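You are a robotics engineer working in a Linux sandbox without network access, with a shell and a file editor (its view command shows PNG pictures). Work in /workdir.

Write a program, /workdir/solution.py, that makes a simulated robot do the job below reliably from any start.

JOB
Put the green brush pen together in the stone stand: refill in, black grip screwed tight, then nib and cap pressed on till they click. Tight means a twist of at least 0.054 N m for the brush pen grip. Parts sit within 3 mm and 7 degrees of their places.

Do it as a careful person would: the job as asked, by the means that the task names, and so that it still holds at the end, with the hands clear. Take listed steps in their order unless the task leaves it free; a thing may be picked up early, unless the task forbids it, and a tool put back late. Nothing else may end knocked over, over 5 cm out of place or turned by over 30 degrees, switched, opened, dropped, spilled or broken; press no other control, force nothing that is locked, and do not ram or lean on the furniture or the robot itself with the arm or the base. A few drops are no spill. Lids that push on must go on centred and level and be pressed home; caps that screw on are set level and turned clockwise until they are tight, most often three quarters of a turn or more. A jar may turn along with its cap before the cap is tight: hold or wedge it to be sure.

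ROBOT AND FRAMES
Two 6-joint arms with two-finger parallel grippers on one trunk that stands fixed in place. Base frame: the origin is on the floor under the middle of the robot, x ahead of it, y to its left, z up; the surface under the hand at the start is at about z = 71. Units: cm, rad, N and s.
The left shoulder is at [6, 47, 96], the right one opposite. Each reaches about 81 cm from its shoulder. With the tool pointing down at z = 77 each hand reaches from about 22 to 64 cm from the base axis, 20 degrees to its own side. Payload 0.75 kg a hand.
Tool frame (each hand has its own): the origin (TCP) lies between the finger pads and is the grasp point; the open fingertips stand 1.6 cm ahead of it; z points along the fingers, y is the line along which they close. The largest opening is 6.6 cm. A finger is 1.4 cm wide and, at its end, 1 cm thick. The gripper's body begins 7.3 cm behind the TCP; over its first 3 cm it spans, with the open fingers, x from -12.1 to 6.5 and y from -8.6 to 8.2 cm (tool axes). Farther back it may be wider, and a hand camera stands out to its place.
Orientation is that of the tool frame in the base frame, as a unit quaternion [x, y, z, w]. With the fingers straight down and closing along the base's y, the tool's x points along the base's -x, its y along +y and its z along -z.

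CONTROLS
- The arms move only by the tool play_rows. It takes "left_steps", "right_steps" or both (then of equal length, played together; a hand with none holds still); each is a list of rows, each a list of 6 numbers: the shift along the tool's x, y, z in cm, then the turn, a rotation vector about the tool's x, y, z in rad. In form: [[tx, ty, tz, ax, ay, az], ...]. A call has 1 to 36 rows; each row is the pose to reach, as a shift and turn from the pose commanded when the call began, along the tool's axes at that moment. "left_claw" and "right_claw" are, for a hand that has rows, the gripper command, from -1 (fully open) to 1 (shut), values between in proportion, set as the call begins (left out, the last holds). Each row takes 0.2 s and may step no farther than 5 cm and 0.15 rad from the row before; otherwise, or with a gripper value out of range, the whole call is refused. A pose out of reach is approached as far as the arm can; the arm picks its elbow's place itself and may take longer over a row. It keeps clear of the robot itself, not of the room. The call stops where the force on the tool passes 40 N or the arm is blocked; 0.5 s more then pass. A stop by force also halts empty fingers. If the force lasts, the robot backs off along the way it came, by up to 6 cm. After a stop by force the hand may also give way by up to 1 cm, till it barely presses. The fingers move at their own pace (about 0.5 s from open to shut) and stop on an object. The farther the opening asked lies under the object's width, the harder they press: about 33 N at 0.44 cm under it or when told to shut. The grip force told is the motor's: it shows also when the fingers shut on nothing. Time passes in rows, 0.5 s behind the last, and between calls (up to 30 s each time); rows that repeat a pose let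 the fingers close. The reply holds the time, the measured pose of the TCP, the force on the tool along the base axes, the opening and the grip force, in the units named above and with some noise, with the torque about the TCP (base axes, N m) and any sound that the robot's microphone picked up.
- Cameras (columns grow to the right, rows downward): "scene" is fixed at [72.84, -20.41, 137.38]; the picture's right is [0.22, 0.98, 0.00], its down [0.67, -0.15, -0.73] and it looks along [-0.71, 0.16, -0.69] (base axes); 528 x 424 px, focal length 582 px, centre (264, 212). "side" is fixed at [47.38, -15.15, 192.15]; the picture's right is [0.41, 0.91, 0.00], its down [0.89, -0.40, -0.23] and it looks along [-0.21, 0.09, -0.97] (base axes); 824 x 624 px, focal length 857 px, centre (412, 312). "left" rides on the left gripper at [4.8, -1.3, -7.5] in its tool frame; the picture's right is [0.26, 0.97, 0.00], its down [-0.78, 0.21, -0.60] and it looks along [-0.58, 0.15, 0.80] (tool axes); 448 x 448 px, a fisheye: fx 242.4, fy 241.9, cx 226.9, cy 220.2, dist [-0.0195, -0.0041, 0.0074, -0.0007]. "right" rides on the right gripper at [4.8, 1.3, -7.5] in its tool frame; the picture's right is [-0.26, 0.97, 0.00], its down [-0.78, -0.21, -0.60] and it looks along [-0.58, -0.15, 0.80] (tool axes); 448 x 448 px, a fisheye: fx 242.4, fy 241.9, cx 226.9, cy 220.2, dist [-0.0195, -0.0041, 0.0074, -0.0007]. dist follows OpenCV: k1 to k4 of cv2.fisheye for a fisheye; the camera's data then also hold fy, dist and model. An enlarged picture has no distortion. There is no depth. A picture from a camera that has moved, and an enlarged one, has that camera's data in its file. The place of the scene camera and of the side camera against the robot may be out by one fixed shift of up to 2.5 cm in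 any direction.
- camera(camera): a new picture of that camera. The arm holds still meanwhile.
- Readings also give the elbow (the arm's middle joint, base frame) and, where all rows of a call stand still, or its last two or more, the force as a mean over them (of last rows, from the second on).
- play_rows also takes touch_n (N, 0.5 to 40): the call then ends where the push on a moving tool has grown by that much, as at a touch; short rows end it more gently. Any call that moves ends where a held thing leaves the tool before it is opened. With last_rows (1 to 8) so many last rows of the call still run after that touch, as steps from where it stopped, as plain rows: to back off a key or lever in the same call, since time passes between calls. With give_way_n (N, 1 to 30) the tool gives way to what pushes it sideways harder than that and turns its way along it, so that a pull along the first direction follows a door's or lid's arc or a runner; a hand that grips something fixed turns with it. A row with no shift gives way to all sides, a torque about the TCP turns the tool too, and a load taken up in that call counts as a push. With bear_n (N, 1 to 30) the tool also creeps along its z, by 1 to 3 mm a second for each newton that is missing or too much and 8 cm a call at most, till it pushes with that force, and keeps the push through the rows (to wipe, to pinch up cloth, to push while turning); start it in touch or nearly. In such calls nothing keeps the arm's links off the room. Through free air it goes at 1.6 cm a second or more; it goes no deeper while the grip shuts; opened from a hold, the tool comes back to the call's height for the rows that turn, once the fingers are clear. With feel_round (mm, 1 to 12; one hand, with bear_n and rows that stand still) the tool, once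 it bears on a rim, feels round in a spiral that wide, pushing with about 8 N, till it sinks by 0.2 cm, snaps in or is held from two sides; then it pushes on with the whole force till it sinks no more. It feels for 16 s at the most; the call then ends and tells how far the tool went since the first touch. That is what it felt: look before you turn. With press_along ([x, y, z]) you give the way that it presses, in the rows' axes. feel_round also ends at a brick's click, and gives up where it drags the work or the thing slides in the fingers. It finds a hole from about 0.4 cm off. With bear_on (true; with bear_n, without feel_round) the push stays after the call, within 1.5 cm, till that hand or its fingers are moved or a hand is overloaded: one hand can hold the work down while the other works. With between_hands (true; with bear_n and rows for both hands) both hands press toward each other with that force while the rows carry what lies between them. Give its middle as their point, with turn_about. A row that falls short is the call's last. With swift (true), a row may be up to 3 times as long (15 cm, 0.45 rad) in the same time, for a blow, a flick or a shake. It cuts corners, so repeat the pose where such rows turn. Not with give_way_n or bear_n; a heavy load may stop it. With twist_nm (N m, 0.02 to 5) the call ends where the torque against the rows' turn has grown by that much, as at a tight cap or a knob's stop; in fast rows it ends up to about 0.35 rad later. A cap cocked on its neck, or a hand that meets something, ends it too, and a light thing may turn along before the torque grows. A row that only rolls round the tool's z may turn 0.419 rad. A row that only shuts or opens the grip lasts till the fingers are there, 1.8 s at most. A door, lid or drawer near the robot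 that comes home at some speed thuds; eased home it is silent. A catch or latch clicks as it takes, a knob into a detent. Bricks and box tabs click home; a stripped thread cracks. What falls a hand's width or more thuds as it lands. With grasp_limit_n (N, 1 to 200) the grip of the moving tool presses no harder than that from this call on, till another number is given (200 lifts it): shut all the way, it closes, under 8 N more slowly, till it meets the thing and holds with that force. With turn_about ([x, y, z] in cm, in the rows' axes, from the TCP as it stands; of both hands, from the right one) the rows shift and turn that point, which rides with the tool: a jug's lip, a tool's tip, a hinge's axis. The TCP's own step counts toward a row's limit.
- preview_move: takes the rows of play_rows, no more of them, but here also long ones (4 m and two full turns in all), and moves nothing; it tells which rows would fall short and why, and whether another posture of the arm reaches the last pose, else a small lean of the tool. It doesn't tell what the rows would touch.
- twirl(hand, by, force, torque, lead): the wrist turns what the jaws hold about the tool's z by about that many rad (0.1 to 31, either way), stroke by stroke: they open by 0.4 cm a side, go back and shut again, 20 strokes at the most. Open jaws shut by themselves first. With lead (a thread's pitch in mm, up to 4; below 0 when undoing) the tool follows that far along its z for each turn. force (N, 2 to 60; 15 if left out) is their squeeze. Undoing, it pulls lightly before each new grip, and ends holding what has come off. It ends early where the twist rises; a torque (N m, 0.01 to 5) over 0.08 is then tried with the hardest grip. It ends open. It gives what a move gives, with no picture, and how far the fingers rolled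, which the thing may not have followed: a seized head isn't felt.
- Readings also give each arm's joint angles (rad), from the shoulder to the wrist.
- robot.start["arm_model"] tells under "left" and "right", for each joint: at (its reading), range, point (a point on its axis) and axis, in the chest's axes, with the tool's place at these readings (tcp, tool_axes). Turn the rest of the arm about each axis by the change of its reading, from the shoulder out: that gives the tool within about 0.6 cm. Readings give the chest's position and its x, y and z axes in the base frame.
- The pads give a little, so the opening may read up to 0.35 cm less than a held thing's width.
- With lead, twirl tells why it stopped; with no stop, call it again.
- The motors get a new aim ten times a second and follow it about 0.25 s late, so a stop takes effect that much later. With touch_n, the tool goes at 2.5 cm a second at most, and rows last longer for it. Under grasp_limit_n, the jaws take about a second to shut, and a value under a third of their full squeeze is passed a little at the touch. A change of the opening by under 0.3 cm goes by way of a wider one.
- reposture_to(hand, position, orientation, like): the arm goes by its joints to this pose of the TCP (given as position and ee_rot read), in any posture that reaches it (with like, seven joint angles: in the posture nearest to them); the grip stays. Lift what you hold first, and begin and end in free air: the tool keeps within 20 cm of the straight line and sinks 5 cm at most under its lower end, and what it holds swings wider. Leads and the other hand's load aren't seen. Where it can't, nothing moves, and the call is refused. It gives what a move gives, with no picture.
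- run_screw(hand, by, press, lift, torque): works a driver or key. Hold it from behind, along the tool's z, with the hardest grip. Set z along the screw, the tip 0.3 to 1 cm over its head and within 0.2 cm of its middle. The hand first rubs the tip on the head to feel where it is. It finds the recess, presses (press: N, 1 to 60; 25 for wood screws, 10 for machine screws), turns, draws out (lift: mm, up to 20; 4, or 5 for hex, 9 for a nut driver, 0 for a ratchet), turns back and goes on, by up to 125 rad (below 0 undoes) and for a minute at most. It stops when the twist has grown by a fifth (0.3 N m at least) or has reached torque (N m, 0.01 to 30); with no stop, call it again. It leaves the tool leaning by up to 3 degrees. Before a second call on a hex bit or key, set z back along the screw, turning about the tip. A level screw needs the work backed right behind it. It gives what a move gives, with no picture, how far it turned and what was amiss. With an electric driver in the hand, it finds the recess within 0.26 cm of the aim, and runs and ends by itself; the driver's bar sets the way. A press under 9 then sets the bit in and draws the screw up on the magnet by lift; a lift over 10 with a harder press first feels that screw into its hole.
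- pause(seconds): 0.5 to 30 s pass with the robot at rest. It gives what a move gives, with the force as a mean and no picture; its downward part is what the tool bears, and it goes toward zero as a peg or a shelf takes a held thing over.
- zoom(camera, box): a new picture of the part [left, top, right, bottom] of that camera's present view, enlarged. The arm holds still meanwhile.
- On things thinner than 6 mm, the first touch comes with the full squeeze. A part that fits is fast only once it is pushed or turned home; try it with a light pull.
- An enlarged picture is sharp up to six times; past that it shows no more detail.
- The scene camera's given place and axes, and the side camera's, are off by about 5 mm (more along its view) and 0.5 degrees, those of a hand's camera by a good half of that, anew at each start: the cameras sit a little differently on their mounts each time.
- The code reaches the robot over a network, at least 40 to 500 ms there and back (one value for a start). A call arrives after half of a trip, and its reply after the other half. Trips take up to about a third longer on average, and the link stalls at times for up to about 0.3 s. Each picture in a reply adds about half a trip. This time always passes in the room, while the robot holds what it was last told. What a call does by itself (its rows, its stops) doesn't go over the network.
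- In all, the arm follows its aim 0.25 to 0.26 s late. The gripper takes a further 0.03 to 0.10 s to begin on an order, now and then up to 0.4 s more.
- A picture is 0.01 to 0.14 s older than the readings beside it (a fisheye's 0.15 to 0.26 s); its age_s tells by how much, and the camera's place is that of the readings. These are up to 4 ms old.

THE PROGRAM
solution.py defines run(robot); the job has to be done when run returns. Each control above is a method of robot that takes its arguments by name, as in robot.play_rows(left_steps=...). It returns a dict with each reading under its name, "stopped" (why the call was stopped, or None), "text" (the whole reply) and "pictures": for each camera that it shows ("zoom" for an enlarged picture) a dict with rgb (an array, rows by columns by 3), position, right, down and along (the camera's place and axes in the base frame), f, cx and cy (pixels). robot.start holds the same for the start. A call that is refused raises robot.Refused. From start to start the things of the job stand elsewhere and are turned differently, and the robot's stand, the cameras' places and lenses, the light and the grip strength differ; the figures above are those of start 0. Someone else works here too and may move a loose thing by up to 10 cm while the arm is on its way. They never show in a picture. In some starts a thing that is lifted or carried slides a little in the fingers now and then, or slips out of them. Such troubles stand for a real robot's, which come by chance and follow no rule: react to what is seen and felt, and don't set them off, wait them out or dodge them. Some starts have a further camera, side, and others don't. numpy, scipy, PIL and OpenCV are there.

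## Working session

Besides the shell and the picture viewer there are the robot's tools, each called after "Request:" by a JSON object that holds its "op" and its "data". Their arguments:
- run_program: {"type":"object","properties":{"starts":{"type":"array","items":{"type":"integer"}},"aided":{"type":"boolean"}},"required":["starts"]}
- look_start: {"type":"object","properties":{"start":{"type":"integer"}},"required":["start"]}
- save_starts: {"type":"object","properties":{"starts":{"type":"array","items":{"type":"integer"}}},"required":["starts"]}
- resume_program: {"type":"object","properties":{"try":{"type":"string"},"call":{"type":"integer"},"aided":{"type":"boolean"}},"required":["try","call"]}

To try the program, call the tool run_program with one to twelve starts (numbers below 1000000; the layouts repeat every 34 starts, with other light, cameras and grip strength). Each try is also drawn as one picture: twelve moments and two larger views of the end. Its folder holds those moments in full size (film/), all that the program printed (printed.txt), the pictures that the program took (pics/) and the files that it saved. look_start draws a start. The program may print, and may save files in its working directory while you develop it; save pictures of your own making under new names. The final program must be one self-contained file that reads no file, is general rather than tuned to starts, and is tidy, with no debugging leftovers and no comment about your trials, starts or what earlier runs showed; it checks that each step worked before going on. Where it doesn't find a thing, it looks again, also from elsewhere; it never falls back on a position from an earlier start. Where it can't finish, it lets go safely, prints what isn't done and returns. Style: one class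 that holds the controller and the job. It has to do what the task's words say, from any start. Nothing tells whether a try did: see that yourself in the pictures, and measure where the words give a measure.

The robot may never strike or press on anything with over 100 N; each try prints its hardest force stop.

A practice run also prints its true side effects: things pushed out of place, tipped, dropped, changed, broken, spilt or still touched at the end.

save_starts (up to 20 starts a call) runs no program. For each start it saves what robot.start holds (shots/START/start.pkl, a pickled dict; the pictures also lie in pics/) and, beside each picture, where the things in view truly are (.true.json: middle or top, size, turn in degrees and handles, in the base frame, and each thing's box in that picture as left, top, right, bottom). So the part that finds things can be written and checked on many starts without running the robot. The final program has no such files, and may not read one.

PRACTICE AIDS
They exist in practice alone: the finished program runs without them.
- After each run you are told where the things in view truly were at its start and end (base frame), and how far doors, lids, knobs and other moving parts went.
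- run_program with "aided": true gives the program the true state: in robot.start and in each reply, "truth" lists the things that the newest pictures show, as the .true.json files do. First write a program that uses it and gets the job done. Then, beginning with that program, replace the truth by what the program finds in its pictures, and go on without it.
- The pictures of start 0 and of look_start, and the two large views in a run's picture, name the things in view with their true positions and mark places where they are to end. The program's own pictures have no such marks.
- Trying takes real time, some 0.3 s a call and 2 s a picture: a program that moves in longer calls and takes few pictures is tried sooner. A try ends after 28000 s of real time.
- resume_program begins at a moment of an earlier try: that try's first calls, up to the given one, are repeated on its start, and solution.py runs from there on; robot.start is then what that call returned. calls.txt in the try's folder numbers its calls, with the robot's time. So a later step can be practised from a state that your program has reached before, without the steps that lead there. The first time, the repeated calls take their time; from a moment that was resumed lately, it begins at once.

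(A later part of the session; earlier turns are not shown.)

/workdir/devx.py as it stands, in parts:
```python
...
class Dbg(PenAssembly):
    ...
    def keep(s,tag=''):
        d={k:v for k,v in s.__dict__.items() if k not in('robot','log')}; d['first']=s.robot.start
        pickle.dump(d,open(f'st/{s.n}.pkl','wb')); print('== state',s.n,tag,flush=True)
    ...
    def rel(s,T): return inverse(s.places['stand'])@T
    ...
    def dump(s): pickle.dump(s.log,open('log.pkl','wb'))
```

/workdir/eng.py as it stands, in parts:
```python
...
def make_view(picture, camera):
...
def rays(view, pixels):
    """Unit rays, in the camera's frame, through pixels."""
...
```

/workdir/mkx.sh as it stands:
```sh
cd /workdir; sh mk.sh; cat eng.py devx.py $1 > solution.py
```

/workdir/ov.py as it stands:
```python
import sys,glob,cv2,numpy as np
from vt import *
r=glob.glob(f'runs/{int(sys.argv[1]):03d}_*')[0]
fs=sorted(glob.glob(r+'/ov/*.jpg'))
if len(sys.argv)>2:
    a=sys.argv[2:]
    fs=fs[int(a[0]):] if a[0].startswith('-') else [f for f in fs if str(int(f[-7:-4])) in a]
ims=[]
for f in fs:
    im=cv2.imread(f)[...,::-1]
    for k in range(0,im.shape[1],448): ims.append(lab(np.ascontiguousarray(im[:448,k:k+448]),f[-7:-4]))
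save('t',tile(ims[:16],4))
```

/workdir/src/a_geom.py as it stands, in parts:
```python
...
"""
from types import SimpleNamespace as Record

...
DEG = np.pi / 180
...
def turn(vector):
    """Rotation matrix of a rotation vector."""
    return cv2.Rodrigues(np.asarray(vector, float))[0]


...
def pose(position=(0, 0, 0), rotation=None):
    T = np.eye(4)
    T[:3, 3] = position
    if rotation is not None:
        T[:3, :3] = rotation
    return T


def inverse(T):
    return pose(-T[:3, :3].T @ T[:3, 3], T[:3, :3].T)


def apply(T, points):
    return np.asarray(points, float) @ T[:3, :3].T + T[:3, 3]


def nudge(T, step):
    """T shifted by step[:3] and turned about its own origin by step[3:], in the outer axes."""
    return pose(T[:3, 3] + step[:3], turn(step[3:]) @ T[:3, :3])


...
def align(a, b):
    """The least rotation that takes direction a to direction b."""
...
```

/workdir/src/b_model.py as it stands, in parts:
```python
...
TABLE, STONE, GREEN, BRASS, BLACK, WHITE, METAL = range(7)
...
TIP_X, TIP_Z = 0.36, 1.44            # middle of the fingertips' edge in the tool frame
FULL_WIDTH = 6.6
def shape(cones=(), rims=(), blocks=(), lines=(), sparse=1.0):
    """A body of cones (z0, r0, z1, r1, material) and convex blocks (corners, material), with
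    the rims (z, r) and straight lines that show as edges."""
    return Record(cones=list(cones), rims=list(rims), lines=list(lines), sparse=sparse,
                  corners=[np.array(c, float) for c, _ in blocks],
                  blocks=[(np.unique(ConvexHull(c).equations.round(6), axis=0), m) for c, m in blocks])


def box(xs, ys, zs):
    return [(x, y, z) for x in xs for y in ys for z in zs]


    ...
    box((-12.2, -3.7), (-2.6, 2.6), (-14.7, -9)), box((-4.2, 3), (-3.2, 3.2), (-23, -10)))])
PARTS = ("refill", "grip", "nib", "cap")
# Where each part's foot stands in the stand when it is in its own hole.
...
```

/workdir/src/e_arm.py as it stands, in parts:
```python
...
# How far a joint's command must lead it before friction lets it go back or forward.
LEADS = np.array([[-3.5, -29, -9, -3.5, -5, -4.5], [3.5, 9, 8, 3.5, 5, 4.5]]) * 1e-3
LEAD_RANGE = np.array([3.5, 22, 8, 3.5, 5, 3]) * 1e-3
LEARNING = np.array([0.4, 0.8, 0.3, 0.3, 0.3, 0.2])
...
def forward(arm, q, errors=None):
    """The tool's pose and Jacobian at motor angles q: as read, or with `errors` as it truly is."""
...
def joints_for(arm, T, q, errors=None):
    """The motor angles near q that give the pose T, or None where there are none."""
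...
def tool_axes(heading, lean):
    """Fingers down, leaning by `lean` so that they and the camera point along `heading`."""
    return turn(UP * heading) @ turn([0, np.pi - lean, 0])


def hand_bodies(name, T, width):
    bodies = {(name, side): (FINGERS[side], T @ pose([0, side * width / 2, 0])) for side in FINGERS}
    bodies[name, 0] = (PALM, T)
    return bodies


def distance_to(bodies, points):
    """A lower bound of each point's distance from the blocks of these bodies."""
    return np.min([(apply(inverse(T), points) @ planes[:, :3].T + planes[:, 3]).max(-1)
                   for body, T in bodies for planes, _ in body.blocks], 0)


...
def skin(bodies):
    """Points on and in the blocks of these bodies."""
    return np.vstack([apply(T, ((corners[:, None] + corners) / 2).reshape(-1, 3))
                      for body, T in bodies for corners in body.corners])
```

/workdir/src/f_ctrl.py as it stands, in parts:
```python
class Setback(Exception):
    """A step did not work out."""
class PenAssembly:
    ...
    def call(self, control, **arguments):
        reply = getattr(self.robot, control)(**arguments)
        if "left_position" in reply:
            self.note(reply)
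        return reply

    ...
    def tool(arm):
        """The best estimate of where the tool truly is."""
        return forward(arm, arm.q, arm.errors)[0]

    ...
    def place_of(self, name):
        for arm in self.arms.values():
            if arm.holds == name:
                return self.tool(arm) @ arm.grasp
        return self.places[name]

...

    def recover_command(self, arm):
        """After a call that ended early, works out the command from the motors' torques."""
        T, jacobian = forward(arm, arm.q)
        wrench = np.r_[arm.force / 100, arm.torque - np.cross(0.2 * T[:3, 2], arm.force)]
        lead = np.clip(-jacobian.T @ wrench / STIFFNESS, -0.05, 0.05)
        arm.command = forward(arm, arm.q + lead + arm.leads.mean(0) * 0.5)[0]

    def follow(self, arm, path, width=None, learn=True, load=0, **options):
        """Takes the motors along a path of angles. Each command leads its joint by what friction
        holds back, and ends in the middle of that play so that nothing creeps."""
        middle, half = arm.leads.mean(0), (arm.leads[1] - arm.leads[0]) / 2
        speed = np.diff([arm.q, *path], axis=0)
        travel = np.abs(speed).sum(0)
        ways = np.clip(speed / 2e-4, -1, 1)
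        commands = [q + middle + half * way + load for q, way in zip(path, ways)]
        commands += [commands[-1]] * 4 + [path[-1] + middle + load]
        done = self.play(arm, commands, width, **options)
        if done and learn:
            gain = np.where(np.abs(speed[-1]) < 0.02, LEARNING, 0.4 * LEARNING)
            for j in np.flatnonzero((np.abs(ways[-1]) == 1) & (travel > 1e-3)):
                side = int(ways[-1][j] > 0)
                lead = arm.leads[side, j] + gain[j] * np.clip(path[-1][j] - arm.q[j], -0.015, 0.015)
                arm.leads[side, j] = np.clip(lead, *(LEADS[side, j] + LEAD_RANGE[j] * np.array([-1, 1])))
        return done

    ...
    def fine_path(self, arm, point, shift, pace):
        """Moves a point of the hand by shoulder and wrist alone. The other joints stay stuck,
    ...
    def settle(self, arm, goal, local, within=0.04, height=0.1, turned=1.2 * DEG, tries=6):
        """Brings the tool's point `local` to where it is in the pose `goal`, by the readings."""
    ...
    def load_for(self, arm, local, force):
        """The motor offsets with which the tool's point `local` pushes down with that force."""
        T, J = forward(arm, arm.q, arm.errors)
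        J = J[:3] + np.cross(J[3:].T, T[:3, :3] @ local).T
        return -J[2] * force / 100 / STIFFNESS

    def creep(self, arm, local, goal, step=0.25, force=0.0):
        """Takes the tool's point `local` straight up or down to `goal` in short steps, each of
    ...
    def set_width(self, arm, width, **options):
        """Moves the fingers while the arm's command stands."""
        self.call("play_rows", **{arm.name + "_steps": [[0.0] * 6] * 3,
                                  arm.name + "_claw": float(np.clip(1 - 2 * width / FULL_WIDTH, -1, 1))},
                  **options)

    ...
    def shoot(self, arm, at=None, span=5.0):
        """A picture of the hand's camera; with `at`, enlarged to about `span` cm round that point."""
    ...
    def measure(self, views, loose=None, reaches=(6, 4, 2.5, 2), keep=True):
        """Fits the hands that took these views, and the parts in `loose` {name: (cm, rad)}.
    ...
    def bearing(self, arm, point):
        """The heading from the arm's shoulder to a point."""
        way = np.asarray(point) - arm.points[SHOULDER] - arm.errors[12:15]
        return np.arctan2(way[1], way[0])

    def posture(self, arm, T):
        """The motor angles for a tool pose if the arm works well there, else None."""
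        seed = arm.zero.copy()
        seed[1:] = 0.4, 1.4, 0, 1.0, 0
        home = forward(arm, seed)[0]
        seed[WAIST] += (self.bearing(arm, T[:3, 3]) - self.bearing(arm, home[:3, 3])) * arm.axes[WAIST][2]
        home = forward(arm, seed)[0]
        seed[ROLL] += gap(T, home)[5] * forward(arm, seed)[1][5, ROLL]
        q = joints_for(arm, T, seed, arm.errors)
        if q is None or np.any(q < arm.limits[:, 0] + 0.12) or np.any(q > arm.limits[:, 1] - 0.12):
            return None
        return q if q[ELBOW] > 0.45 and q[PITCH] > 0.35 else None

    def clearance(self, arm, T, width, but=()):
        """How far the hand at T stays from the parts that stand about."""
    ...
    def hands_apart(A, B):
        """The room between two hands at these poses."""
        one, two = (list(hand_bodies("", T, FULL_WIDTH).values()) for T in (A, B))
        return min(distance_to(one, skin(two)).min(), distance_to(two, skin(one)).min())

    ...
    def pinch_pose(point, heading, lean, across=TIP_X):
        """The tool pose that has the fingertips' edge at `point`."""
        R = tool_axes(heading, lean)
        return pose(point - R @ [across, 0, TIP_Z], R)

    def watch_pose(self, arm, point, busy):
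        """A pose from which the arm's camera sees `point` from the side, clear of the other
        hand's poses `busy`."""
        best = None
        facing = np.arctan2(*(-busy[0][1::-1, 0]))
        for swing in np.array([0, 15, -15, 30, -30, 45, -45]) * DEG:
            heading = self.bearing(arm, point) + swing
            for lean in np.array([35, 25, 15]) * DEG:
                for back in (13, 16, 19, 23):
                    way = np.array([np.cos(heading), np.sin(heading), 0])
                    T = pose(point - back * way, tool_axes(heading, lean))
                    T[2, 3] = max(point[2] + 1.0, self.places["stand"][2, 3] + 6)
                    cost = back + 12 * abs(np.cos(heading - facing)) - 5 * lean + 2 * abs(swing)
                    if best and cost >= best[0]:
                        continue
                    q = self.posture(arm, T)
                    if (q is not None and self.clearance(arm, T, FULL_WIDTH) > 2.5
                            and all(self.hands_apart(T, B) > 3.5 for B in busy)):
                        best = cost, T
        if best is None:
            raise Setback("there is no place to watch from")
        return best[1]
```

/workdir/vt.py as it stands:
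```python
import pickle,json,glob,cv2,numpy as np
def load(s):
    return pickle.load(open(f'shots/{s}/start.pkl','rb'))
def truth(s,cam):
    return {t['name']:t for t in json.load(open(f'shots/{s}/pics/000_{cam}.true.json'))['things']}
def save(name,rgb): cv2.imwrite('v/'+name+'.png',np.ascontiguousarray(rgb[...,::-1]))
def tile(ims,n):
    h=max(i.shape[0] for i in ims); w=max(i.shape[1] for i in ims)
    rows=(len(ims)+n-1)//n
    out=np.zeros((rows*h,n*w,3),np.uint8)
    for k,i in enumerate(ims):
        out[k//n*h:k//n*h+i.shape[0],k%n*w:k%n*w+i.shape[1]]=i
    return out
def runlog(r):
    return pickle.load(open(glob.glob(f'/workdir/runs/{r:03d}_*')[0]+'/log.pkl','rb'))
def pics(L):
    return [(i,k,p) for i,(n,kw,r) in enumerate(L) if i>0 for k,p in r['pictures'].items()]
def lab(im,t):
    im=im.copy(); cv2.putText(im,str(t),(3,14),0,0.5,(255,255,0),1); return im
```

```bash
cd /workdir && cat runs/011_start6/printed.txt; python3 ov.py 11
```

```text
54 !! play_rows None ["left hand out of reach, approached as far as the arm can: row 7 (row 7: the arm would meet the robot's body; short by 0.6 cm and 0.017 rad)"]
54 l mv 2 by [-3.51  2.07 -0.14] miss [0.71 0.15 0.4 ] dq [-10  -7   4 -23   6  24] F [  5.9 -14.6  -5.4] w 6.6
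55 see ok l.stand=99/108 l.barrel=39/42 l.refill=36/40 l.nib=29/34 l.cap=16/17 l.grip=6/9 0.2s
57 roll 0.60 lead [-0.  5. -1. 10.  1. -1.] M [-0.12  0.21  0.  ] F [4.9 3.9 4.5] z 83.96 w 1.75
58 roll 1.11 lead [-0.  5. -3.  9. -0. -5.] M [-0.11  0.12  0.11] F [-4.1 -4.2  3.4] z 83.87 w 1.75
59 roll 1.60 lead [-0.  4. -3.  9. -1.  1.] M [ 0.06 -0.05  0.06] F [-5.7 -5.6  1.6] z 83.86 w 1.75
60 roll 2.10 lead [-1.  4. -4. 10. -2.  3.] M [-0.03 -0.09  0.09] F [-4.3 -4.7  2.1] z 83.84 w 1.75
61 roll 2.60 lead [-0.  2. -0.  7. -7.  3.] M [ 0.06 -0.18  0.09] F [-8.7 -8.3  2.3] z 83.83 w 1.75
62 see ok l.stand=12/12 l.barrel=118/137 l.grip=19/82 0.2s
      barrel [-0.    0.01 -2.75] tilt [0.43 0.95]
{'name': 'brush pen grip', 'centre': [39.2, -12.0, 83.9], 'size': [1.7, 1.7, 4.5], 'yaw': 129.0, 'tilt': 4, 'foot_top_z': [81.6, 86.3]} {'name': 'brush pen barrel', 'centre': [39.1, -11.9, 77.4], 'size': [1.6, 1.8, 9.2], 'yaw': -90.0, 'tilt': 2, 'foot_top_z': [72.8, 82.1]}
== state 62 
64 roll 0.21 lead [  1.   2.  -1.   9.  -2. -10.] M [ 0.06 -0.09 -0.01] F [-8.6 -7.8  2.2] z 83.81 w 2.72
65 roll -2.19 lead [  1.   1.   1.   7.  -5. -10.] M [ 0.17 -0.1  -0.09] F [-7.6 -7.5  2.1] z 83.80 w 2.72
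67 roll -1.40 lead [ 2. -1.  3.  8. -7.  8.] M [ 0.12 -0.12  0.08] F [-5.  -4.4  4.1] z 83.78 w 1.75
68 roll -0.60 lead [ 0.  1. -1.  8. -6.  3.] M [ 0.15 -0.27  0.09] F [-2.1 -0.5  4.8] z 83.75 w 1.75
69 roll 0.21 lead [ -3.  -0.   1.   9. -10.  -3.] M [-0.14  0.1   0.05] F [-1.4 -0.8  6.5] z 83.75 w 1.75
70 roll 1.00 lead [-5.  0. -2.  8. -2. -2.] M [-0.41  0.19  0.09] F [2.4 4.9 6.2] z 83.70 w 1.75
71 roll 1.80 lead [-3. -0. -1.  4. -1.  7.] M [ 0.15 -0.24  0.08] F [-6.  -4.4  1.5] z 83.69 w 1.75
72 roll 2.60 lead [-2. -1.  0.  5. -0.  6.] M [ 0.   -0.11  0.09] F [-2.5 -2.4  1.1] z 83.68 w 1.75
73 see ok l.stand=24/24 l.barrel=124/150 l.grip=9/67 0.2s
      barrel [-0.01  0.   -2.75] tilt [0.1  0.31]
{'name': 'brush pen grip', 'centre': [39.1, -12.0, 83.5], 'size': [1.7, 1.7, 4.5], 'yaw': -146.0, 'tilt': 1, 'foot_top_z': [81.3, 85.8]} {'name': 'brush pen barrel', 'centre': [39.1, -12.0, 77.4], 'size': [1.6, 1.8, 9.2], 'yaw': -91.0, 'tilt': 1, 'foot_top_z': [72.8, 82.0]}
== state 73 
75 roll 0.21 lead [ 0. -2.  1.  7. -3. -8.] M [ 0.29 -0.16 -0.1 ] F [-7.1 -7.4  0.7] z 83.66 w 2.65
76 roll -2.19 lead [-0. -2.  0. 12.  2. -7.] M [-0.26  0.15 -0.01] F [3.5 3.5 2.4] z 83.65 w 2.65
78 roll -1.40 lead [ 1. -2. -2. 10. -1.  6.] M [-0.16 -0.04  0.11] F [-3.7 -3.9  1.1] z 83.57 w 1.77
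79 roll -0.60 lead [-1. -2. -1. 12. -8.  1.] M [ 0.18 -0.3   0.11] F [-10.4 -10.8   0.7] z 83.57 w 1.77
80 roll 0.20 lead [-2. -3. -1.  5. -8.  6.] M [-0.25  0.03  0.11] F [-4.8 -3.5  3.7] z 83.55 w 1.77
81 roll 1.00 lead [-3. -4.  1.  4. -9.  4.] M [-0.16  0.07  0.08] F [-6.3 -4.5  2. ] z 83.56 w 1.77
82 roll 1.80 lead [-4. -4. -0.  3. -4.  1.] M [ 0.09  0.08 -0.02] F [-4.5 -3.   0.5] z 83.55 w 1.77
83 roll 2.60 lead [-3. -4. -0.  5.  3. -2.] M [-0.09  0.3  -0.02] F [4.2 5.2 1.7] z 83.52 w 1.77
84 see ok l.stand=24/24 l.barrel=116/142 l.grip=0/65 0.3s
      barrel [-0.01 -0.   -2.74] tilt [-0.06 -0.03]
{'name': 'brush pen grip', 'centre': [39.1, -12.1, 83.5], 'size': [1.7, 1.7, 4.5], 'yaw': -59.0, 'tilt': 1, 'foot_top_z': [81.2, 85.7]} {'name': 'brush pen barrel', 'centre': [39.0, -12.0, 77.4], 'size': [1.6, 1.8, 9.2], 'yaw': -92.0, 'tilt': 1, 'foot_top_z': [72.8, 82.0]}
== state 84 
86 roll 0.21 lead [  0.  -4.  -1.   8.   3. -10.] M [-0.17  0.25 -0.1 ] F [7.3 7.3 2.5] z 83.48 w 2.65
87 roll -2.19 lead [  0.  -5.  -0.  13.  -4. -11.] M [-0.2   0.24 -0.09] F [0.9 0.5 1.7] z 83.47 w 2.65
89 roll -1.39 lead [ 0. -6.  1. 11. -4. -2.] M [-0.19  0.29  0.03] F [ 0.4 -0.7  1.7] z 83.47 w 1.73
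90 roll -0.60 lead [-0. -6.  1. 10. -5.  3.] M [-0.16  0.2   0.05] F [-0.5  1.4  2.8] z 83.46 w 1.73
91 roll 0.21 lead [-3. -5. -2.  9. -2. -5.] M [ 0.11 -0.05  0.06] F [-2.2 -2.1  2.5] z 83.43 w 1.73
92 roll 1.00 lead [-4. -5. -3.  9. -0. -1.] M [-0.22  0.19  0.06] F [5.9 6.2 2.3] z 83.42 w 1.73
93 roll 1.81 lead [-4. -5. -2. 10.  1. -4.] M [0.01 0.08 0.  ] F [1.  2.4 0.7] z 83.42 w 1.72
94 roll 2.61 lead [-3. -5. -2.  9. -0. -5.] M [0.01 0.08 0.  ] F [-2.3 -1.7  0.2] z 83.43 w 1.72
95 see ok l.stand=25/25 l.barrel=102/113 l.grip=4/81 0.2s
      barrel [-0.01 -0.   -2.73] tilt [ 0.04 -0.04]
{'name': 'brush pen grip', 'centre': [39.1, -12.1, 83.4], 'size': [1.7, 1.7, 4.5], 'yaw': 25.0, 'tilt': 1, 'foot_top_z': [81.1, 85.6]} {'name': 'brush pen barrel', 'centre': [39.0, -12.0, 77.4], 'size': [1.6, 1.8, 9.2], 'yaw': -92.0, 'tilt': 1, 'foot_top_z': [72.8, 82.1]}
== state 95 
97 roll 0.21 lead [ -1.  -6.  -0.  13.  -1. -10.] M [-0.25  0.2  -0.04] F [3.2 3.9 0.4] z 83.45 w 2.73
98 roll -2.19 lead [ 0. -6.  3. 11. -4. -4.] M [-0.2   0.09 -0.01] F [1.1 1.9 0.8] z 83.51 w 2.73
```

View /workdir/v/t.png

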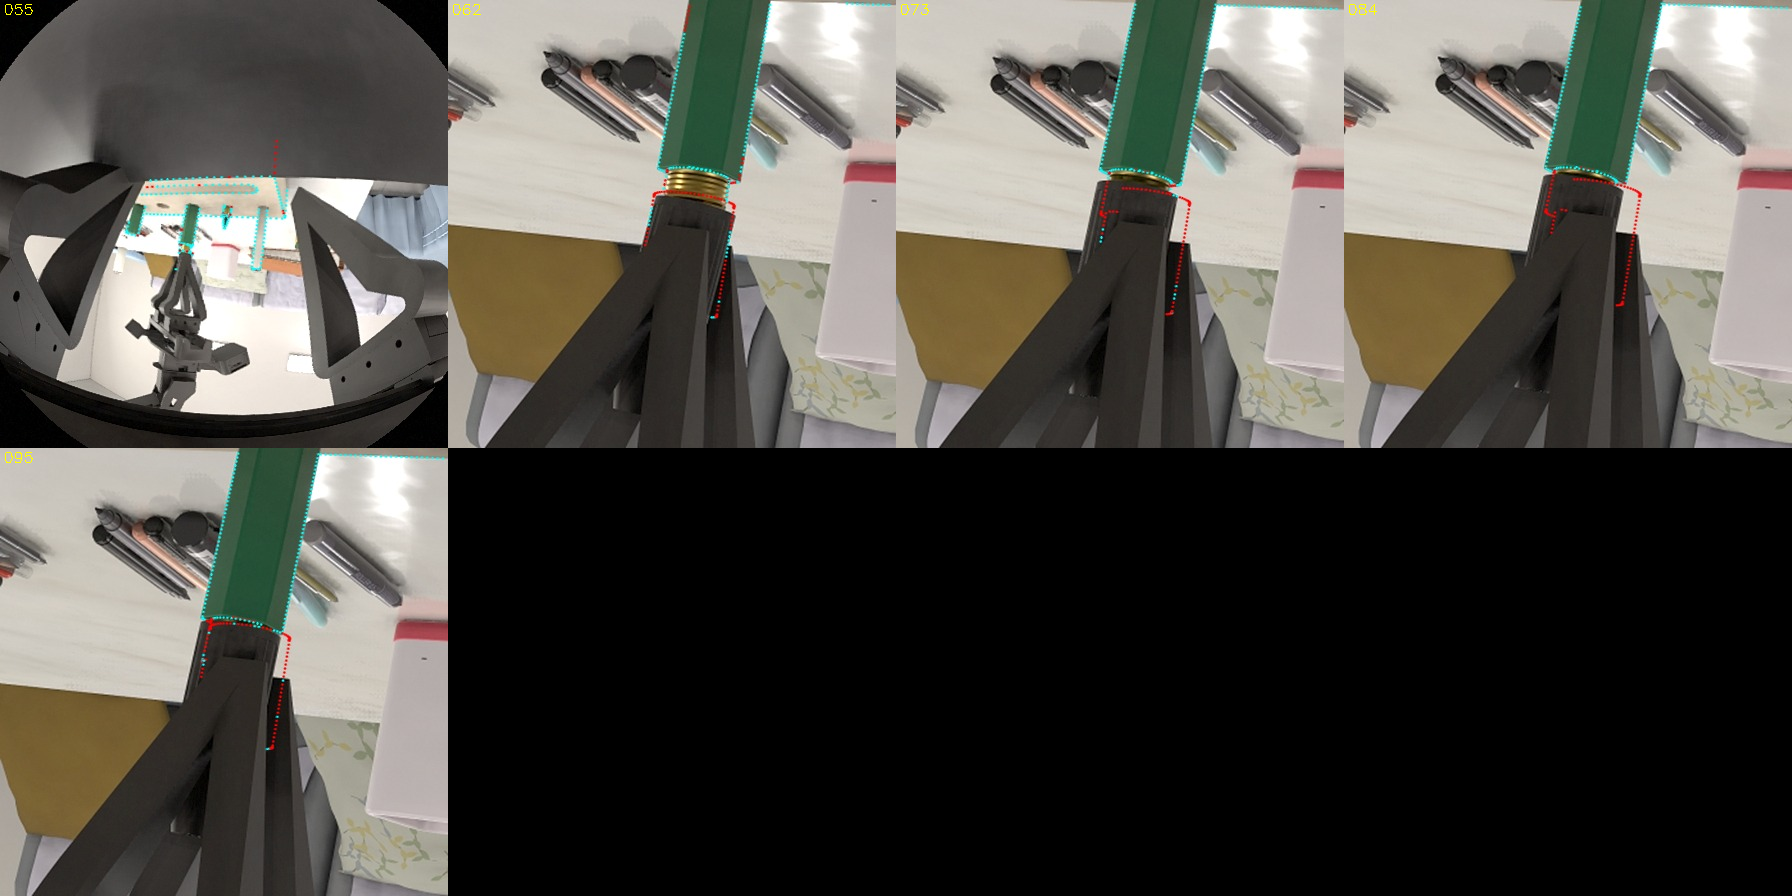

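```bash
cd /workdir && for r in 009_start11 010_start6 011_start6; do echo $r; ls -l --time-style=+%T runs/$r runs/$r/ov runs/$r/st | awk '{print $6,$7}' | sort | tr '\n' ';'; echo; done; cat runs/011_start6/calls.txt | awk 'NR%6==0' | tr '\n' ';'; nproc; free -g | head -2; ps aux --sort=-%cpu | head -5
```

```text
009_start11
 ; ; ; ; ; ; ; ;00:00:00 calls.txt;00:00:00 film.png;08:09:30 solution.py;08:09:32 pics;08:09:33 ov;08:09:33 st;08:12:08 log.pkl;08:12:08 printed.txt;08:12:24 film;
010_start6
 ; ; ; ; ; ; ; ;00:00:00 calls.txt;00:00:00 film.png;08:14:49 solution.py;08:15:01 002.jpg;08:15:09 004.jpg;08:15:17 006.jpg;08:15:24 008.jpg;08:15:24 8.pkl;08:15:31 010.jpg;08:15:38 012.jpg;08:15:44 014.jpg;08:15:51 016.jpg;08:15:55 17.pkl;08:16:00 019.jpg;08:16:22 024.jpg;08:16:28 25.pkl;08:16:33 027.jpg;08:17:01 035.jpg;08:17:26 043.jpg;08:17:26 43.pkl;08:18:13 pics;08:18:14 053.jpg;08:18:14 53.pkl;08:18:14 log.pkl;08:18:14 ov;08:18:14 printed.txt;08:18:14 st;08:18:59 film;
011_start6
 ; ; ; ; ; ; ; ;00:00:00 calls.txt;00:00:00 film.png;08:20:05 solution.py;08:23:06 055.jpg;08:23:37 062.jpg;08:23:37 62.pkl;08:24:29 073.jpg;08:24:29 73.pkl;08:25:22 084.jpg;08:25:22 84.pkl;08:26:18 095.jpg;08:26:18 95.pkl;08:26:18 ov;08:26:18 pics;08:26:18 st;08:26:30 printed.txt;08:26:34 log.pkl;08:27:20 film;
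6 12.4 s camera;12 23.3 s camera;18 33.5 s play_rows;24 43.3 s camera;30 52.5 s play_rows;36 60.5 s play_rows;42 69.7 s zoom;48 80.9 s play_rows;54 90.1 s play_rows;60 98.9 s play_rows;66 111.4 s play_rows;72 124.5 s play_rows;78 137.2 s play_rows;84 148.2 s zoom;90 163.1 s play_rows;96 173.9 s play_rows;2
               total        used        free      shared  buff/cache   available
Mem:               3           0           3           0           0           3
USER       PID %CPU %MEM    VSZ   RSS TTY      STAT START   TIME COMMAND
agent     2248 11.1  0.0   5868  3112 ?        S    08:27   0:00 bash /dev/fd/3
root         1  0.4  0.3  67164 12836 ?        S<Ll 07:03   0:21 /process_api --firecracker-init --addr 0.0.0.0:2024 --max-ws-buffer-size 32768 --block-local-connections --log-vsock-port 5002 --control-vsock-port 5001 --listen-vsock-port 2024 --tcp-readiness-only --auth-required
root      2211  0.3  0.0      0     0 ?        I    08:22   0:00 [kdamond.0]
```

```bash
cd /workdir
sed -n 22,26p runs/009_start11/calls.txt; sed -n 45,48p runs/009_start11/calls.txt; python3 -c "
from vt import *
s=load(11); s2=load(6)
save('t',tile([s['pictures']['scene']['rgb'],s['pictures']['side']['rgb']],2))
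for k in ('scene','side'): print({a:b for a,b in s['pictures'][k].items() if a!='rgb'})
print(runlog(9)[24][2]['text'])
"
```

```text
22 44.9 s play_rows
23 46.8 s play_rows
24 47.9 s reposture_to
25 49.8 s play_rows
26 51.6 s play_rows
45 87.2 s play_rows
46 89.1 s play_rows
47 90.9 s reposture_to
48 92.8 s play_rows
{'position': array([ 68.36,  -4.58, 143.93]), 'right': array([0.1171, 0.9931, 0.    ]), 'down': array([ 0.7665, -0.0904, -0.6359]), 'along': array([-0.6315,  0.0745, -0.7718]), 'f': 582.5, 'cx': 264.0, 'cy': 212.0, 'age_s': 0.064}
{'position': array([ 37.7 ,   7.92, 193.1 ]), 'right': array([-0.6616,  0.7498,  0.    ]), 'down': array([ 0.7412,  0.654 , -0.1512]), 'along': array([-0.1134, -0.1001, -0.9885]), 'f': 857.2, 'cx': 412.0, 'cy': 312.0, 'age_s': 0.057}
clock: 47.9
left_position: [33.47, 11.44, 100.57]
left_ee_rot: [0.001, 1.0, 0.006, -0.004]
left_ft_force: [-0.9, 0.3, -0.3]
left_wrist_torque: [0.0, 0.02, -0.02]
left_gripper_width: 6.62
left_grip_force: 0.0
left_joint angles: [0.913, 0.326, 0.0, 1.309, 0.0, 1.52, 0.911]
left_elbow: [15.36, 34.86, 122.69]
right_position: [41.62, -2.21, 91.64]
right_ee_rot: [-0.434, 0.901, 0.008, 0.016]
right_ft_force: [-2.4, -3.8, 1.5]
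right_wrist_torque: [0.18, -0.1, 0.0]
right_gripper_width: 6.58
right_grip_force: 0.0
right_joint angles: [0.899, 0.853, 0.0, 0.705, 0.0, 1.548, 0.0]
right_elbow: [22.61, -26.23, 111.22]
chest position: [-0.01, -0.02, 96.0]
chest axes: [[1.0, 0.0, 0.0], [0.0, 1.0, 0.0], [0.0, 0.0, 1.0]]
```

View /workdir/v/t.png

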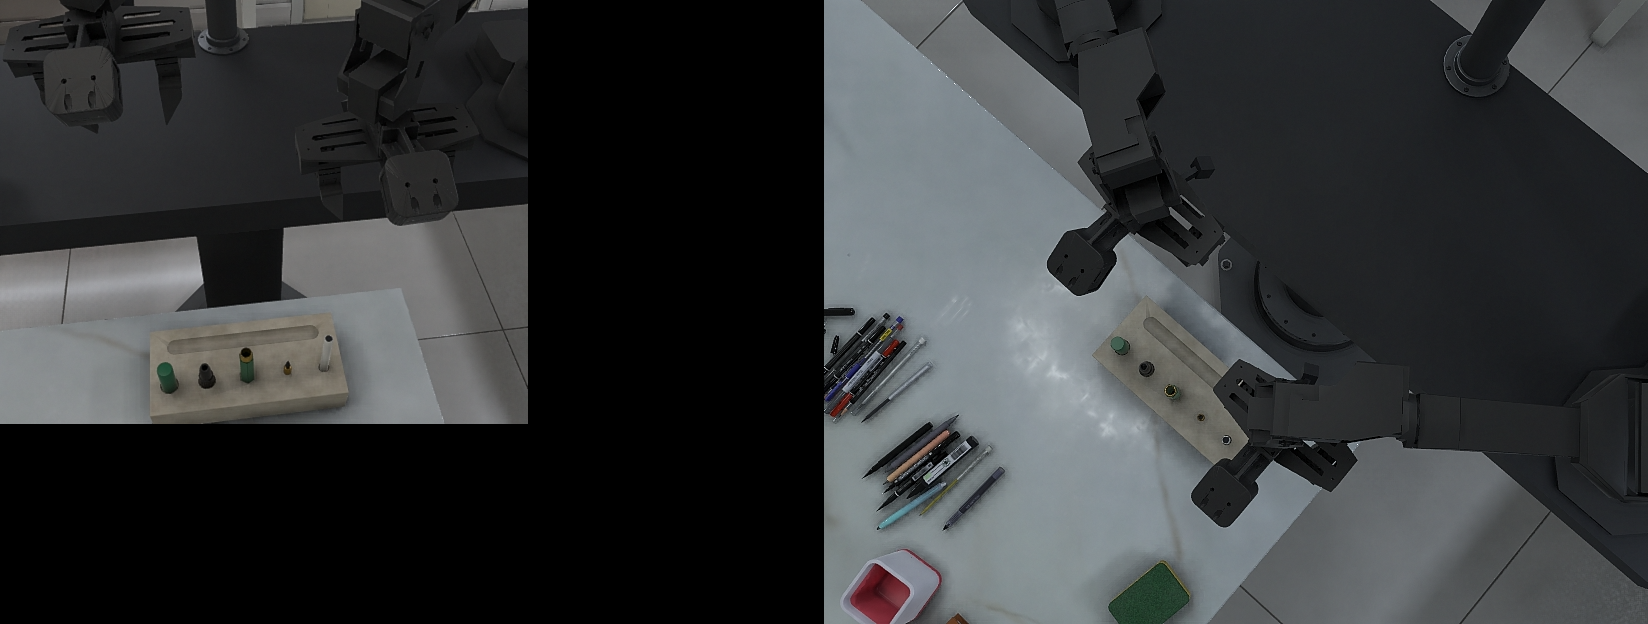

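```bash
cd /workdir && python3 - <<'E'
from eng import *
from vt import *
s=load(11)
for z in (80,82,83,84,86):
    out=[]
    for k,px in (('scene',[(0,227),(290,200),(528,178)]),('side',[(200,74),(400,234),(506,322)])):
        v=make_view(s['pictures'][k],k); d=rays(v,np.array(px))@v.given[:3,:3].T; o=v.given[:3,3]
        out.append((o+d*((z-o[2])/d[:,2])[:,None])[:,:2].round(1).tolist())
    print(z,out)
v=make_view(s['pictures']['side'],'side'); d=rays(v,np.array([(0,25),(300,280),(530,470),(384,622)]))@v.given[:3,:3].T; o=v.given[:3,3]; print((o+d*((71-o[2])/d[:,2])[:,None]).round(1))
E
```

```text
80 [[[14.5, -35.2], [14.4, 5.6], [14.2, 41.6]], [[19.1, -47.8], [17.8, -11.7], [17.5, 6.8]]]
82 [[[16.2, -34.2], [16.0, 5.3], [15.9, 40.1]], [[19.4, -46.8], [18.2, -11.4], [17.8, 6.9]]]
83 [[[17.1, -33.7], [16.9, 5.2], [16.8, 39.4]], [[19.6, -46.3], [18.3, -11.2], [18.0, 6.9]]]
84 [[[17.9, -33.2], [17.7, 5.0], [17.6, 38.7]], [[19.8, -45.8], [18.5, -11.0], [18.2, 6.9]]]
86 [[[19.6, -32.3], [19.4, 4.7], [19.3, 37.2]], [[20.1, -44.8], [18.9, -10.7], [18.5, 6.9]]]
[[ 32.  -80.4  71. ]
 [ 30.9 -19.6  71. ]
 [ 29.6  22.9  71. ]
 [ 58.3  21.1  71. ]]
```

```bash
cd /workdir && python3 - <<'E'
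p='/workdir/src/e_arm.py'; s=open(p).read()
s=s.replace("[[-3.5, -29, -9, -3.5, -5, -4.5], [3.5, 9, 8, 3.5, 5, 4.5]]","[[-3.5, -38, -12, -3.5, -6.5, -6], [3.5, -2, 4, 3.5, 2, 6]]")
s=s.replace("LEAD_RANGE = np.array([3.5, 22, 8, 3.5, 5, 3])","LEAD_RANGE = np.array([4, 22, 9, 5, 6, 4])")
open(p,'w').write(s)
p='/workdir/src/b_model.py'; s=open(p).read()
s=s.replace('PARTS = (','''BOARD = shape(blocks=[(box((-20, 18.5), (-60, 60), (79, 85)), METAL)])      # the arms stand on it
PARTS = (''')
open(p,'w').write(s)
p='/workdir/src/f_ctrl.py'; s=open(p).read()
old=s[s.index("    def recover_command"):s.index("    def follow")]
s=s.replace(old,'''    def recover_command(self, arm):
        """Gives the arm a known command that keeps it where it is."""
        T = forward(arm, arm.q + arm.leads.mean(0))[0]
        try:
            self.call("reposture_to", hand=arm.name, position=T[:3, 3].tolist(),
                      orientation=Rotation.from_matrix(T[:3, :3]).as_quat().tolist(),
                      like=[float(a) for a in self.reply[arm.name + "_joint angles"]])
        except self.robot.Refused:
            pass
        arm.command = T

''')
old=s[s.index("    def watch_pose"):]
s=s.replace(old,'''    def watch_pose(self, arm, point, busy):
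        """A pose from which the arm's camera sees `point` from the side, clear of the other
        hand's poses `busy`."""
        facing = np.arctan2(*(-busy[0][1::-1, 0]))
        options = []
        for swing, lean, back, high in product(np.arange(-45, 46, 15) * DEG, np.array([35, 25, 15]) * DEG,
                                               (12, 15, 18, 22), (0, 3, 6)):
            heading = self.bearing(arm, point) + swing
            T = pose(point - back * np.array([np.cos(heading), np.sin(heading), 0]), tool_axes(heading, lean))
            T[2, 3] = max(point[2], self.places["stand"][2, 3] + 6) + high
            options.append((back + high + 10 * abs(np.cos(heading - facing)) - 5 * lean + 2 * abs(swing), T))
        for _, T in sorted(options, key=lambda option: option[0]):
            if (self.clearance(arm, T, FULL_WIDTH) > 2.5 and all(self.hands_apart(T, B) > 3 for B in busy)
                    and self.posture(arm, T) is not None):
                return T
        raise Setback("there is no place to watch from")
''')
s=s.replace('''        seed = arm.zero.copy()
''','''        if distance_to([(BOARD, np.eye(4))], skin(hand_bodies("", T, FULL_WIDTH).values())).min() < 2.5:
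            return None
        seed = arm.zero.copy()
''')
open(p,'w').write(s)
p='/workdir/src/a_geom.py'; s=open(p).read()
s=s.replace("from types import","from itertools import product\nfrom types import")
open(p,'w').write(s)
E
cat > x6.py <<'E'
def run(robot):
    d=Dbg(robot,'/workdir/runs/011_start6/st/95.pkl'); d.log=[('start',{},robot.start)]
    try: go(d)
    finally: d.dump()
def go(d):
    a=d.arms['right']; w=d.arms['left']
    top=apply(d.places['barrel'],[0,0,9.16])
    def see(): d.measure([d.shoot(w,top+[0,0,0],4)],{'barrel':(.03,.01)})
    def roll(by,hold=2,pace=.2):
        n=int(abs(by)/pace)+1
        rows=[[0,0,0,0,0,by*(i+1)/n] for i in range(n)]+[[0,0,0,0,0,by]]*hold
        d.call('play_rows',right_steps=rows); a.command=a.command@pose(rotation=turn([0,0,by]))
        qc=joints_for(a,a.command,a.q)
        print(d.n,'roll %.2f'%a.q[5],'lead',np.round((qc-a.q)*1e3),'M',a.torque,'F',a.force,'z %.2f'%d.tool(a)[2,3],'w',a.width,flush=True)
    d.set_width(a,2.7); roll(-4.8,0,.4); d.set_width(a,0)
    for k in range(8): roll(.4)
    see(); print(d.truth['brush pen grip'],d.truth['brush pen barrel'])
    d.set_width(a,0,grasp_limit_n=200)
    for k in range(5): roll(.15,pace=.05)
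    see(); print(d.truth['brush pen grip'],d.truth['brush pen barrel'])
    d.set_width(a,3); a.holds=None; d.places['grip']=d.places['barrel']@pose([0,0,8.22]); roll(-a.q[5],0,.4)
    for x in (a,w): x.leads=LEADS.copy(); d.recover_command(x)
    d.go(a,nudge(d.tool(a),[0,0,6,0,0,0]))
    d.keep('screwed')
    for name,a,w,zp,wd,hover,mouth,seat in (('nib',w,a,1.95,2.2,.4,12.74,11.24),('cap',a,w,2.2,3,3.5,12.74,10.64)):
        top=apply(d.places['barrel'],[0,0,mouth])
        def pick(): 
            p=apply(d.places[name],[0,0,zp]); return d.pinch_pose(p,d.bearing(a,p),lean)
        lean=(22 if name=='nib' else 10)*DEG
        T=pick(); G=d.pinch_pose(top+[0,0,zp],d.bearing(a,top),lean)
        print('postures',d.posture(a,T),d.posture(a,G),'clear',d.clearance(a,T,wd,but=[name]))
        d.go(w,nudge(d.tool(w),[0,0,2,0,0,0]),d.watch_pose(w,top,[G,T]),width=6.6); d.measure([d.shoot(w)])
        d.go(a,nudge(d.tool(a),[0,0,5,0,0,0]),nudge(T,[0,0,12,0,0,0]),nudge(T,[0,0,4,0,0,0]),width=wd); d.measure([d.shoot(a)],{name:(.05,.02)})
        T=pick(); d.go(a,nudge(T,[0,0,.5,0,0,0]),pace=.6); d.measure([d.shoot(a)],{name:(.05,.02)})
        T=pick(); d.settle(a,T,[TIP_X,0,TIP_Z],within=.06,height=.1)
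        d.set_width(a,0,grasp_limit_n=200); print('width',a.width,d.reply[a.name+'_grip_force'])
        a.holds=name; a.grasp=inverse(d.tool(a))@d.places.pop(name)
        d.measure([d.shoot(a)],{name:(.1,.03)})
        d.creep(a,a.grasp[:3,3],d.place_of(name)[:3,3]+[0,0,1.7])
        d.go(a,nudge(d.tool(a),[0,0,top[2]+hover+1-d.place_of(name)[2,3],0,0,0]),pace=2)
        d.measure([d.shoot(a)],{name:(.1,.1)})
        def aim(h):
            P=d.place_of(name); Tt=d.tool(a); top=apply(d.places['grip'],[0,0,4.52+h])
            R=align(P[:3,2],d.places['grip'][:3,2])
            return pose(top+R@(Tt[:3,3]-P[:3,3]),R@Tt[:3,:3])
        def see(h=1): d.measure([d.shoot(a,top+[0,0,h],6),d.shoot(w,top+[0,0,h],6)],{name:(.1,.03),'barrel':(.03,.01),'grip':(.1,.01)})
        d.go(a,aim(hover+1),pace=1.5)
        for h in (hover,.4):
            see(h+1); d.settle(a,aim(h),a.grasp[:3,3],within=.04,height=.2,tries=4)
        see(); d.keep('aligned')
        goal=apply(d.places['grip'],[0,0,seat-8.22-.3])
        print(d.creep(a,a.grasp[:3,3],goal)); see()
        for F in (3,6,9,12,16,20,25):
            here=d.place_of(name)[:3,3]
            d.follow(a,d.fine_path(a,here,np.array([0,0,-.15]),.15),learn=False,load=d.load_for(a,a.grasp[:3,3],F))
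            print('F',F,'z',d.rel(d.place_of(name))[2,3]+2.8)
        see(); d.keep('pressed')
        d.follow(a,[a.q],learn=False)
        d.set_width(a,wd+.6); d.places[name]=d.place_of(name); a.holds=None
        d.go(a,nudge(d.tool(a),[0,0,5,0,0,0]),pace=1.2); see()
        print([t for n,t in d.truth.items() if n in('brush nib','green brush pen cap','brush pen grip')]); d.keep('done')
E
sh mkx.sh x6.py
```

```text
(no output)
```

Request:
{"op": "resume_program", "data": {"try": "011_start6", "call": 95, "aided": true}}

```text
start 6: the program crashed; ended at 250 s after 44 calls; force stops 0; side effects: none; picture: runs/012_start6/film.png
truly, at the start (base frame, cm): ink refill middle [39.0, -2.4, 78.2], turned -90.0 degrees; brush pen grip middle [39.0, -17.0, 77.1], turned -90.0 degrees; brush nib middle [39.0, -7.0, 76.3], turned -90.0 degrees; green brush pen cap middle [39.0, -21.6, 77.4], turned -90.0 degrees; brush pen barrel middle [39.0, -12.0, 77.4], turned -90.0 degrees; stone pen stand middle [37.0, -12.0, 73.3], turned -90.0 degrees; sponge middle [62.0, 4.0, 72.6]
truly, at the end (base frame, cm): ink refill middle [39.0, -2.3, 78.2], turned -90.0 degrees; brush pen grip middle [39.0, -12.0, 83.3], turned 159.0 degrees; brush nib middle [39.0, -7.0, 76.3], turned -90.0 degrees; green brush pen cap middle [39.0, -21.6, 77.4], turned -90.0 degrees; brush pen barrel middle [39.0, -12.0, 77.4], turned -90.0 degrees; stone pen stand middle [37.0, -12.0, 73.3], turned -90.0 degrees; sponge middle [62.0, 4.0, 72.6]; left table drawer middle [44.2, -32.0, 61.2], slid to 0.0 (shut 0.0, open 28.0); grey rollerball pen middle [68.4, -23.5, 71.5], turned -92.0 degrees; olive gel pen middle [68.3, -27.1, 71.4], turned -94.0 degrees;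 broad pen nib middle [62.6, -33.4, 71.4], turned to 0.0 degrees (shut 0.0, open 2.0); long double marker cap middle [65.2, -31.7, 71.6], turned 81.0 degrees; thick black marker middle [68.2, -29.7, 71.8], turned -97.0 degrees; dried-out brown marker middle [73.7, 9.6, 71.7], turned -90.0 degrees; grey twin-tip pen middle [68.7, -34.4, 71.4], turned -100.0 degrees; peach gel pen middle [69.6, -33.5, 71.5], turned -99.0 degrees
truly, parts that move: left table drawer slides from 0 (shut) to 280 (open) mm: 0 at the start, 0 to 0 on the way, 0 at the end; broad pen nib turns from 0 (shut) to 2 (open) degrees: 0 at the start, 0 to 0 on the way, 0 at the end
  1 -25 -13  -6   3   1] F [  6.3 -11.7  13. ] w 2.19
125 see ok l.stand=188/195 l.barrel=3/3 l.refill=24/86 l.nib=51/51 0.2s
      left corr [ 0.07 -0.    0.02] [-0.06 -0.01  0.03]
      nib [-0.01  5.   -1.51] tilt [-0.26  0.17]
126 l mv 4 by [-0.47  0.64 -2.55] miss [ 0.45 -0.69  2.58] dq [  1 -38  -5  -5  -2  -2] F [-7.2 11.1 14.7] w 2.18
127 l mv 4 by [-0.44  0.68 -2.6 ] miss [ 0.46 -0.7   2.55] dq [  0 -36  -8  -3   2  -4] F [-0.6  1.8 19.6] w 2.18
128 l mv 4 by [-0.45  0.69 -2.57] miss [ 0.53 -0.77  2.59] dq [  1 -36  -8  -8  -4   2] F [-7.2 13.3 20.6] w 2.18
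129 l mv 4 by [-0.52  0.76 -2.61] miss [ 0.51 -0.74  2.58] dq [  0 -36  -8  -4  -2  -9] F [-9.5 16.6 17.5] w 2.18
130 l mv 4 by [-0.5   0.73 -2.6 ] miss [ 0.43 -0.72  2.58] dq [  1 -38  -3  -5  -5  -8] F [-5.6  8.3 17.6] w 2.18
131 l mv 4 by [-0.43  0.71 -2.6 ] miss [ 0.51 -0.67  2.6 ] dq [ -1 -38  -6  -4   0  -4] F [-3.   4.7 18.2] w 2.18
width 0.0 25.4
133 see ok l.stand=196/199 l.barrel=13/20 l.refill=24/88 l.nib=51/51 0.3s
      nib [ 0.01  4.95 -1.49] tilt [-0.38  0.58] tips at [ 1.2  -0.29  4.52] axis in tool [-23.16   0.66]
134 l mv 2 by [-0.    0.    0.25] miss [-0.07  0.19 -0.25] dq [-1  1  5  0  2 -1] F [-1.   1.7  5.4] w 0.0
135 l mv 3 by [ 0.07 -0.17  0.26] miss [-0.01  0.09 -0.19] dq [-1  3 -1  2  4  2] F [0.7 0.7 3.6] w 0.0
136 l mv 2 by [ 0.03 -0.07  0.25] miss [-0.05  0.11 -0.24] dq [ 0  1  7 -1 -5  5] F [-0.3  1.3  4.6] w 0.0
137 l mv 2 by [ 0.05 -0.08  0.25] miss [-0.14  0.   -0.28] dq [ 1  4  2  4 -3 -1] F [-0.4  2.5  4.2] w 0.0
138 l mv 7 by [-0.07  0.04 12.88] miss [-0.16  0.14 -0.6 ] dq [1 5 6 1 3 3] F [-11.5  16.5  -4.3] w 0.0
139 see ok l.stand=133/133 l.barrel=38/39 l.refill=49/52 l.cap=27/28 l.grip=45/49 l.nib=0/66 0.3s
      left corr [ 0.01 -0.13  0.  ] [-0.1   0.14 -0.01]
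      nib [-0.39  5.02 10.85] tilt [0.74 0.48] tips at [ 1.2  -0.29  4.52] axis in tool [-23.16   0.66]
Traceback (most recent call last):
  File "solution.py", line 929, in run
    try: go(d)
         ~~^^^
  File "solution.py", line 973, in go
    d.go(a,aim(hover+1),pace=1.5)
    ~~~~^^^^^^^^^^^^^^^^^^^^^^^^^
  File "solution.py", line 639, in go
    raise Setback(f"the {arm.name} hand can't reach where it has to go")
<run_path>.Setback: the left hand can't reach where it has to go
```

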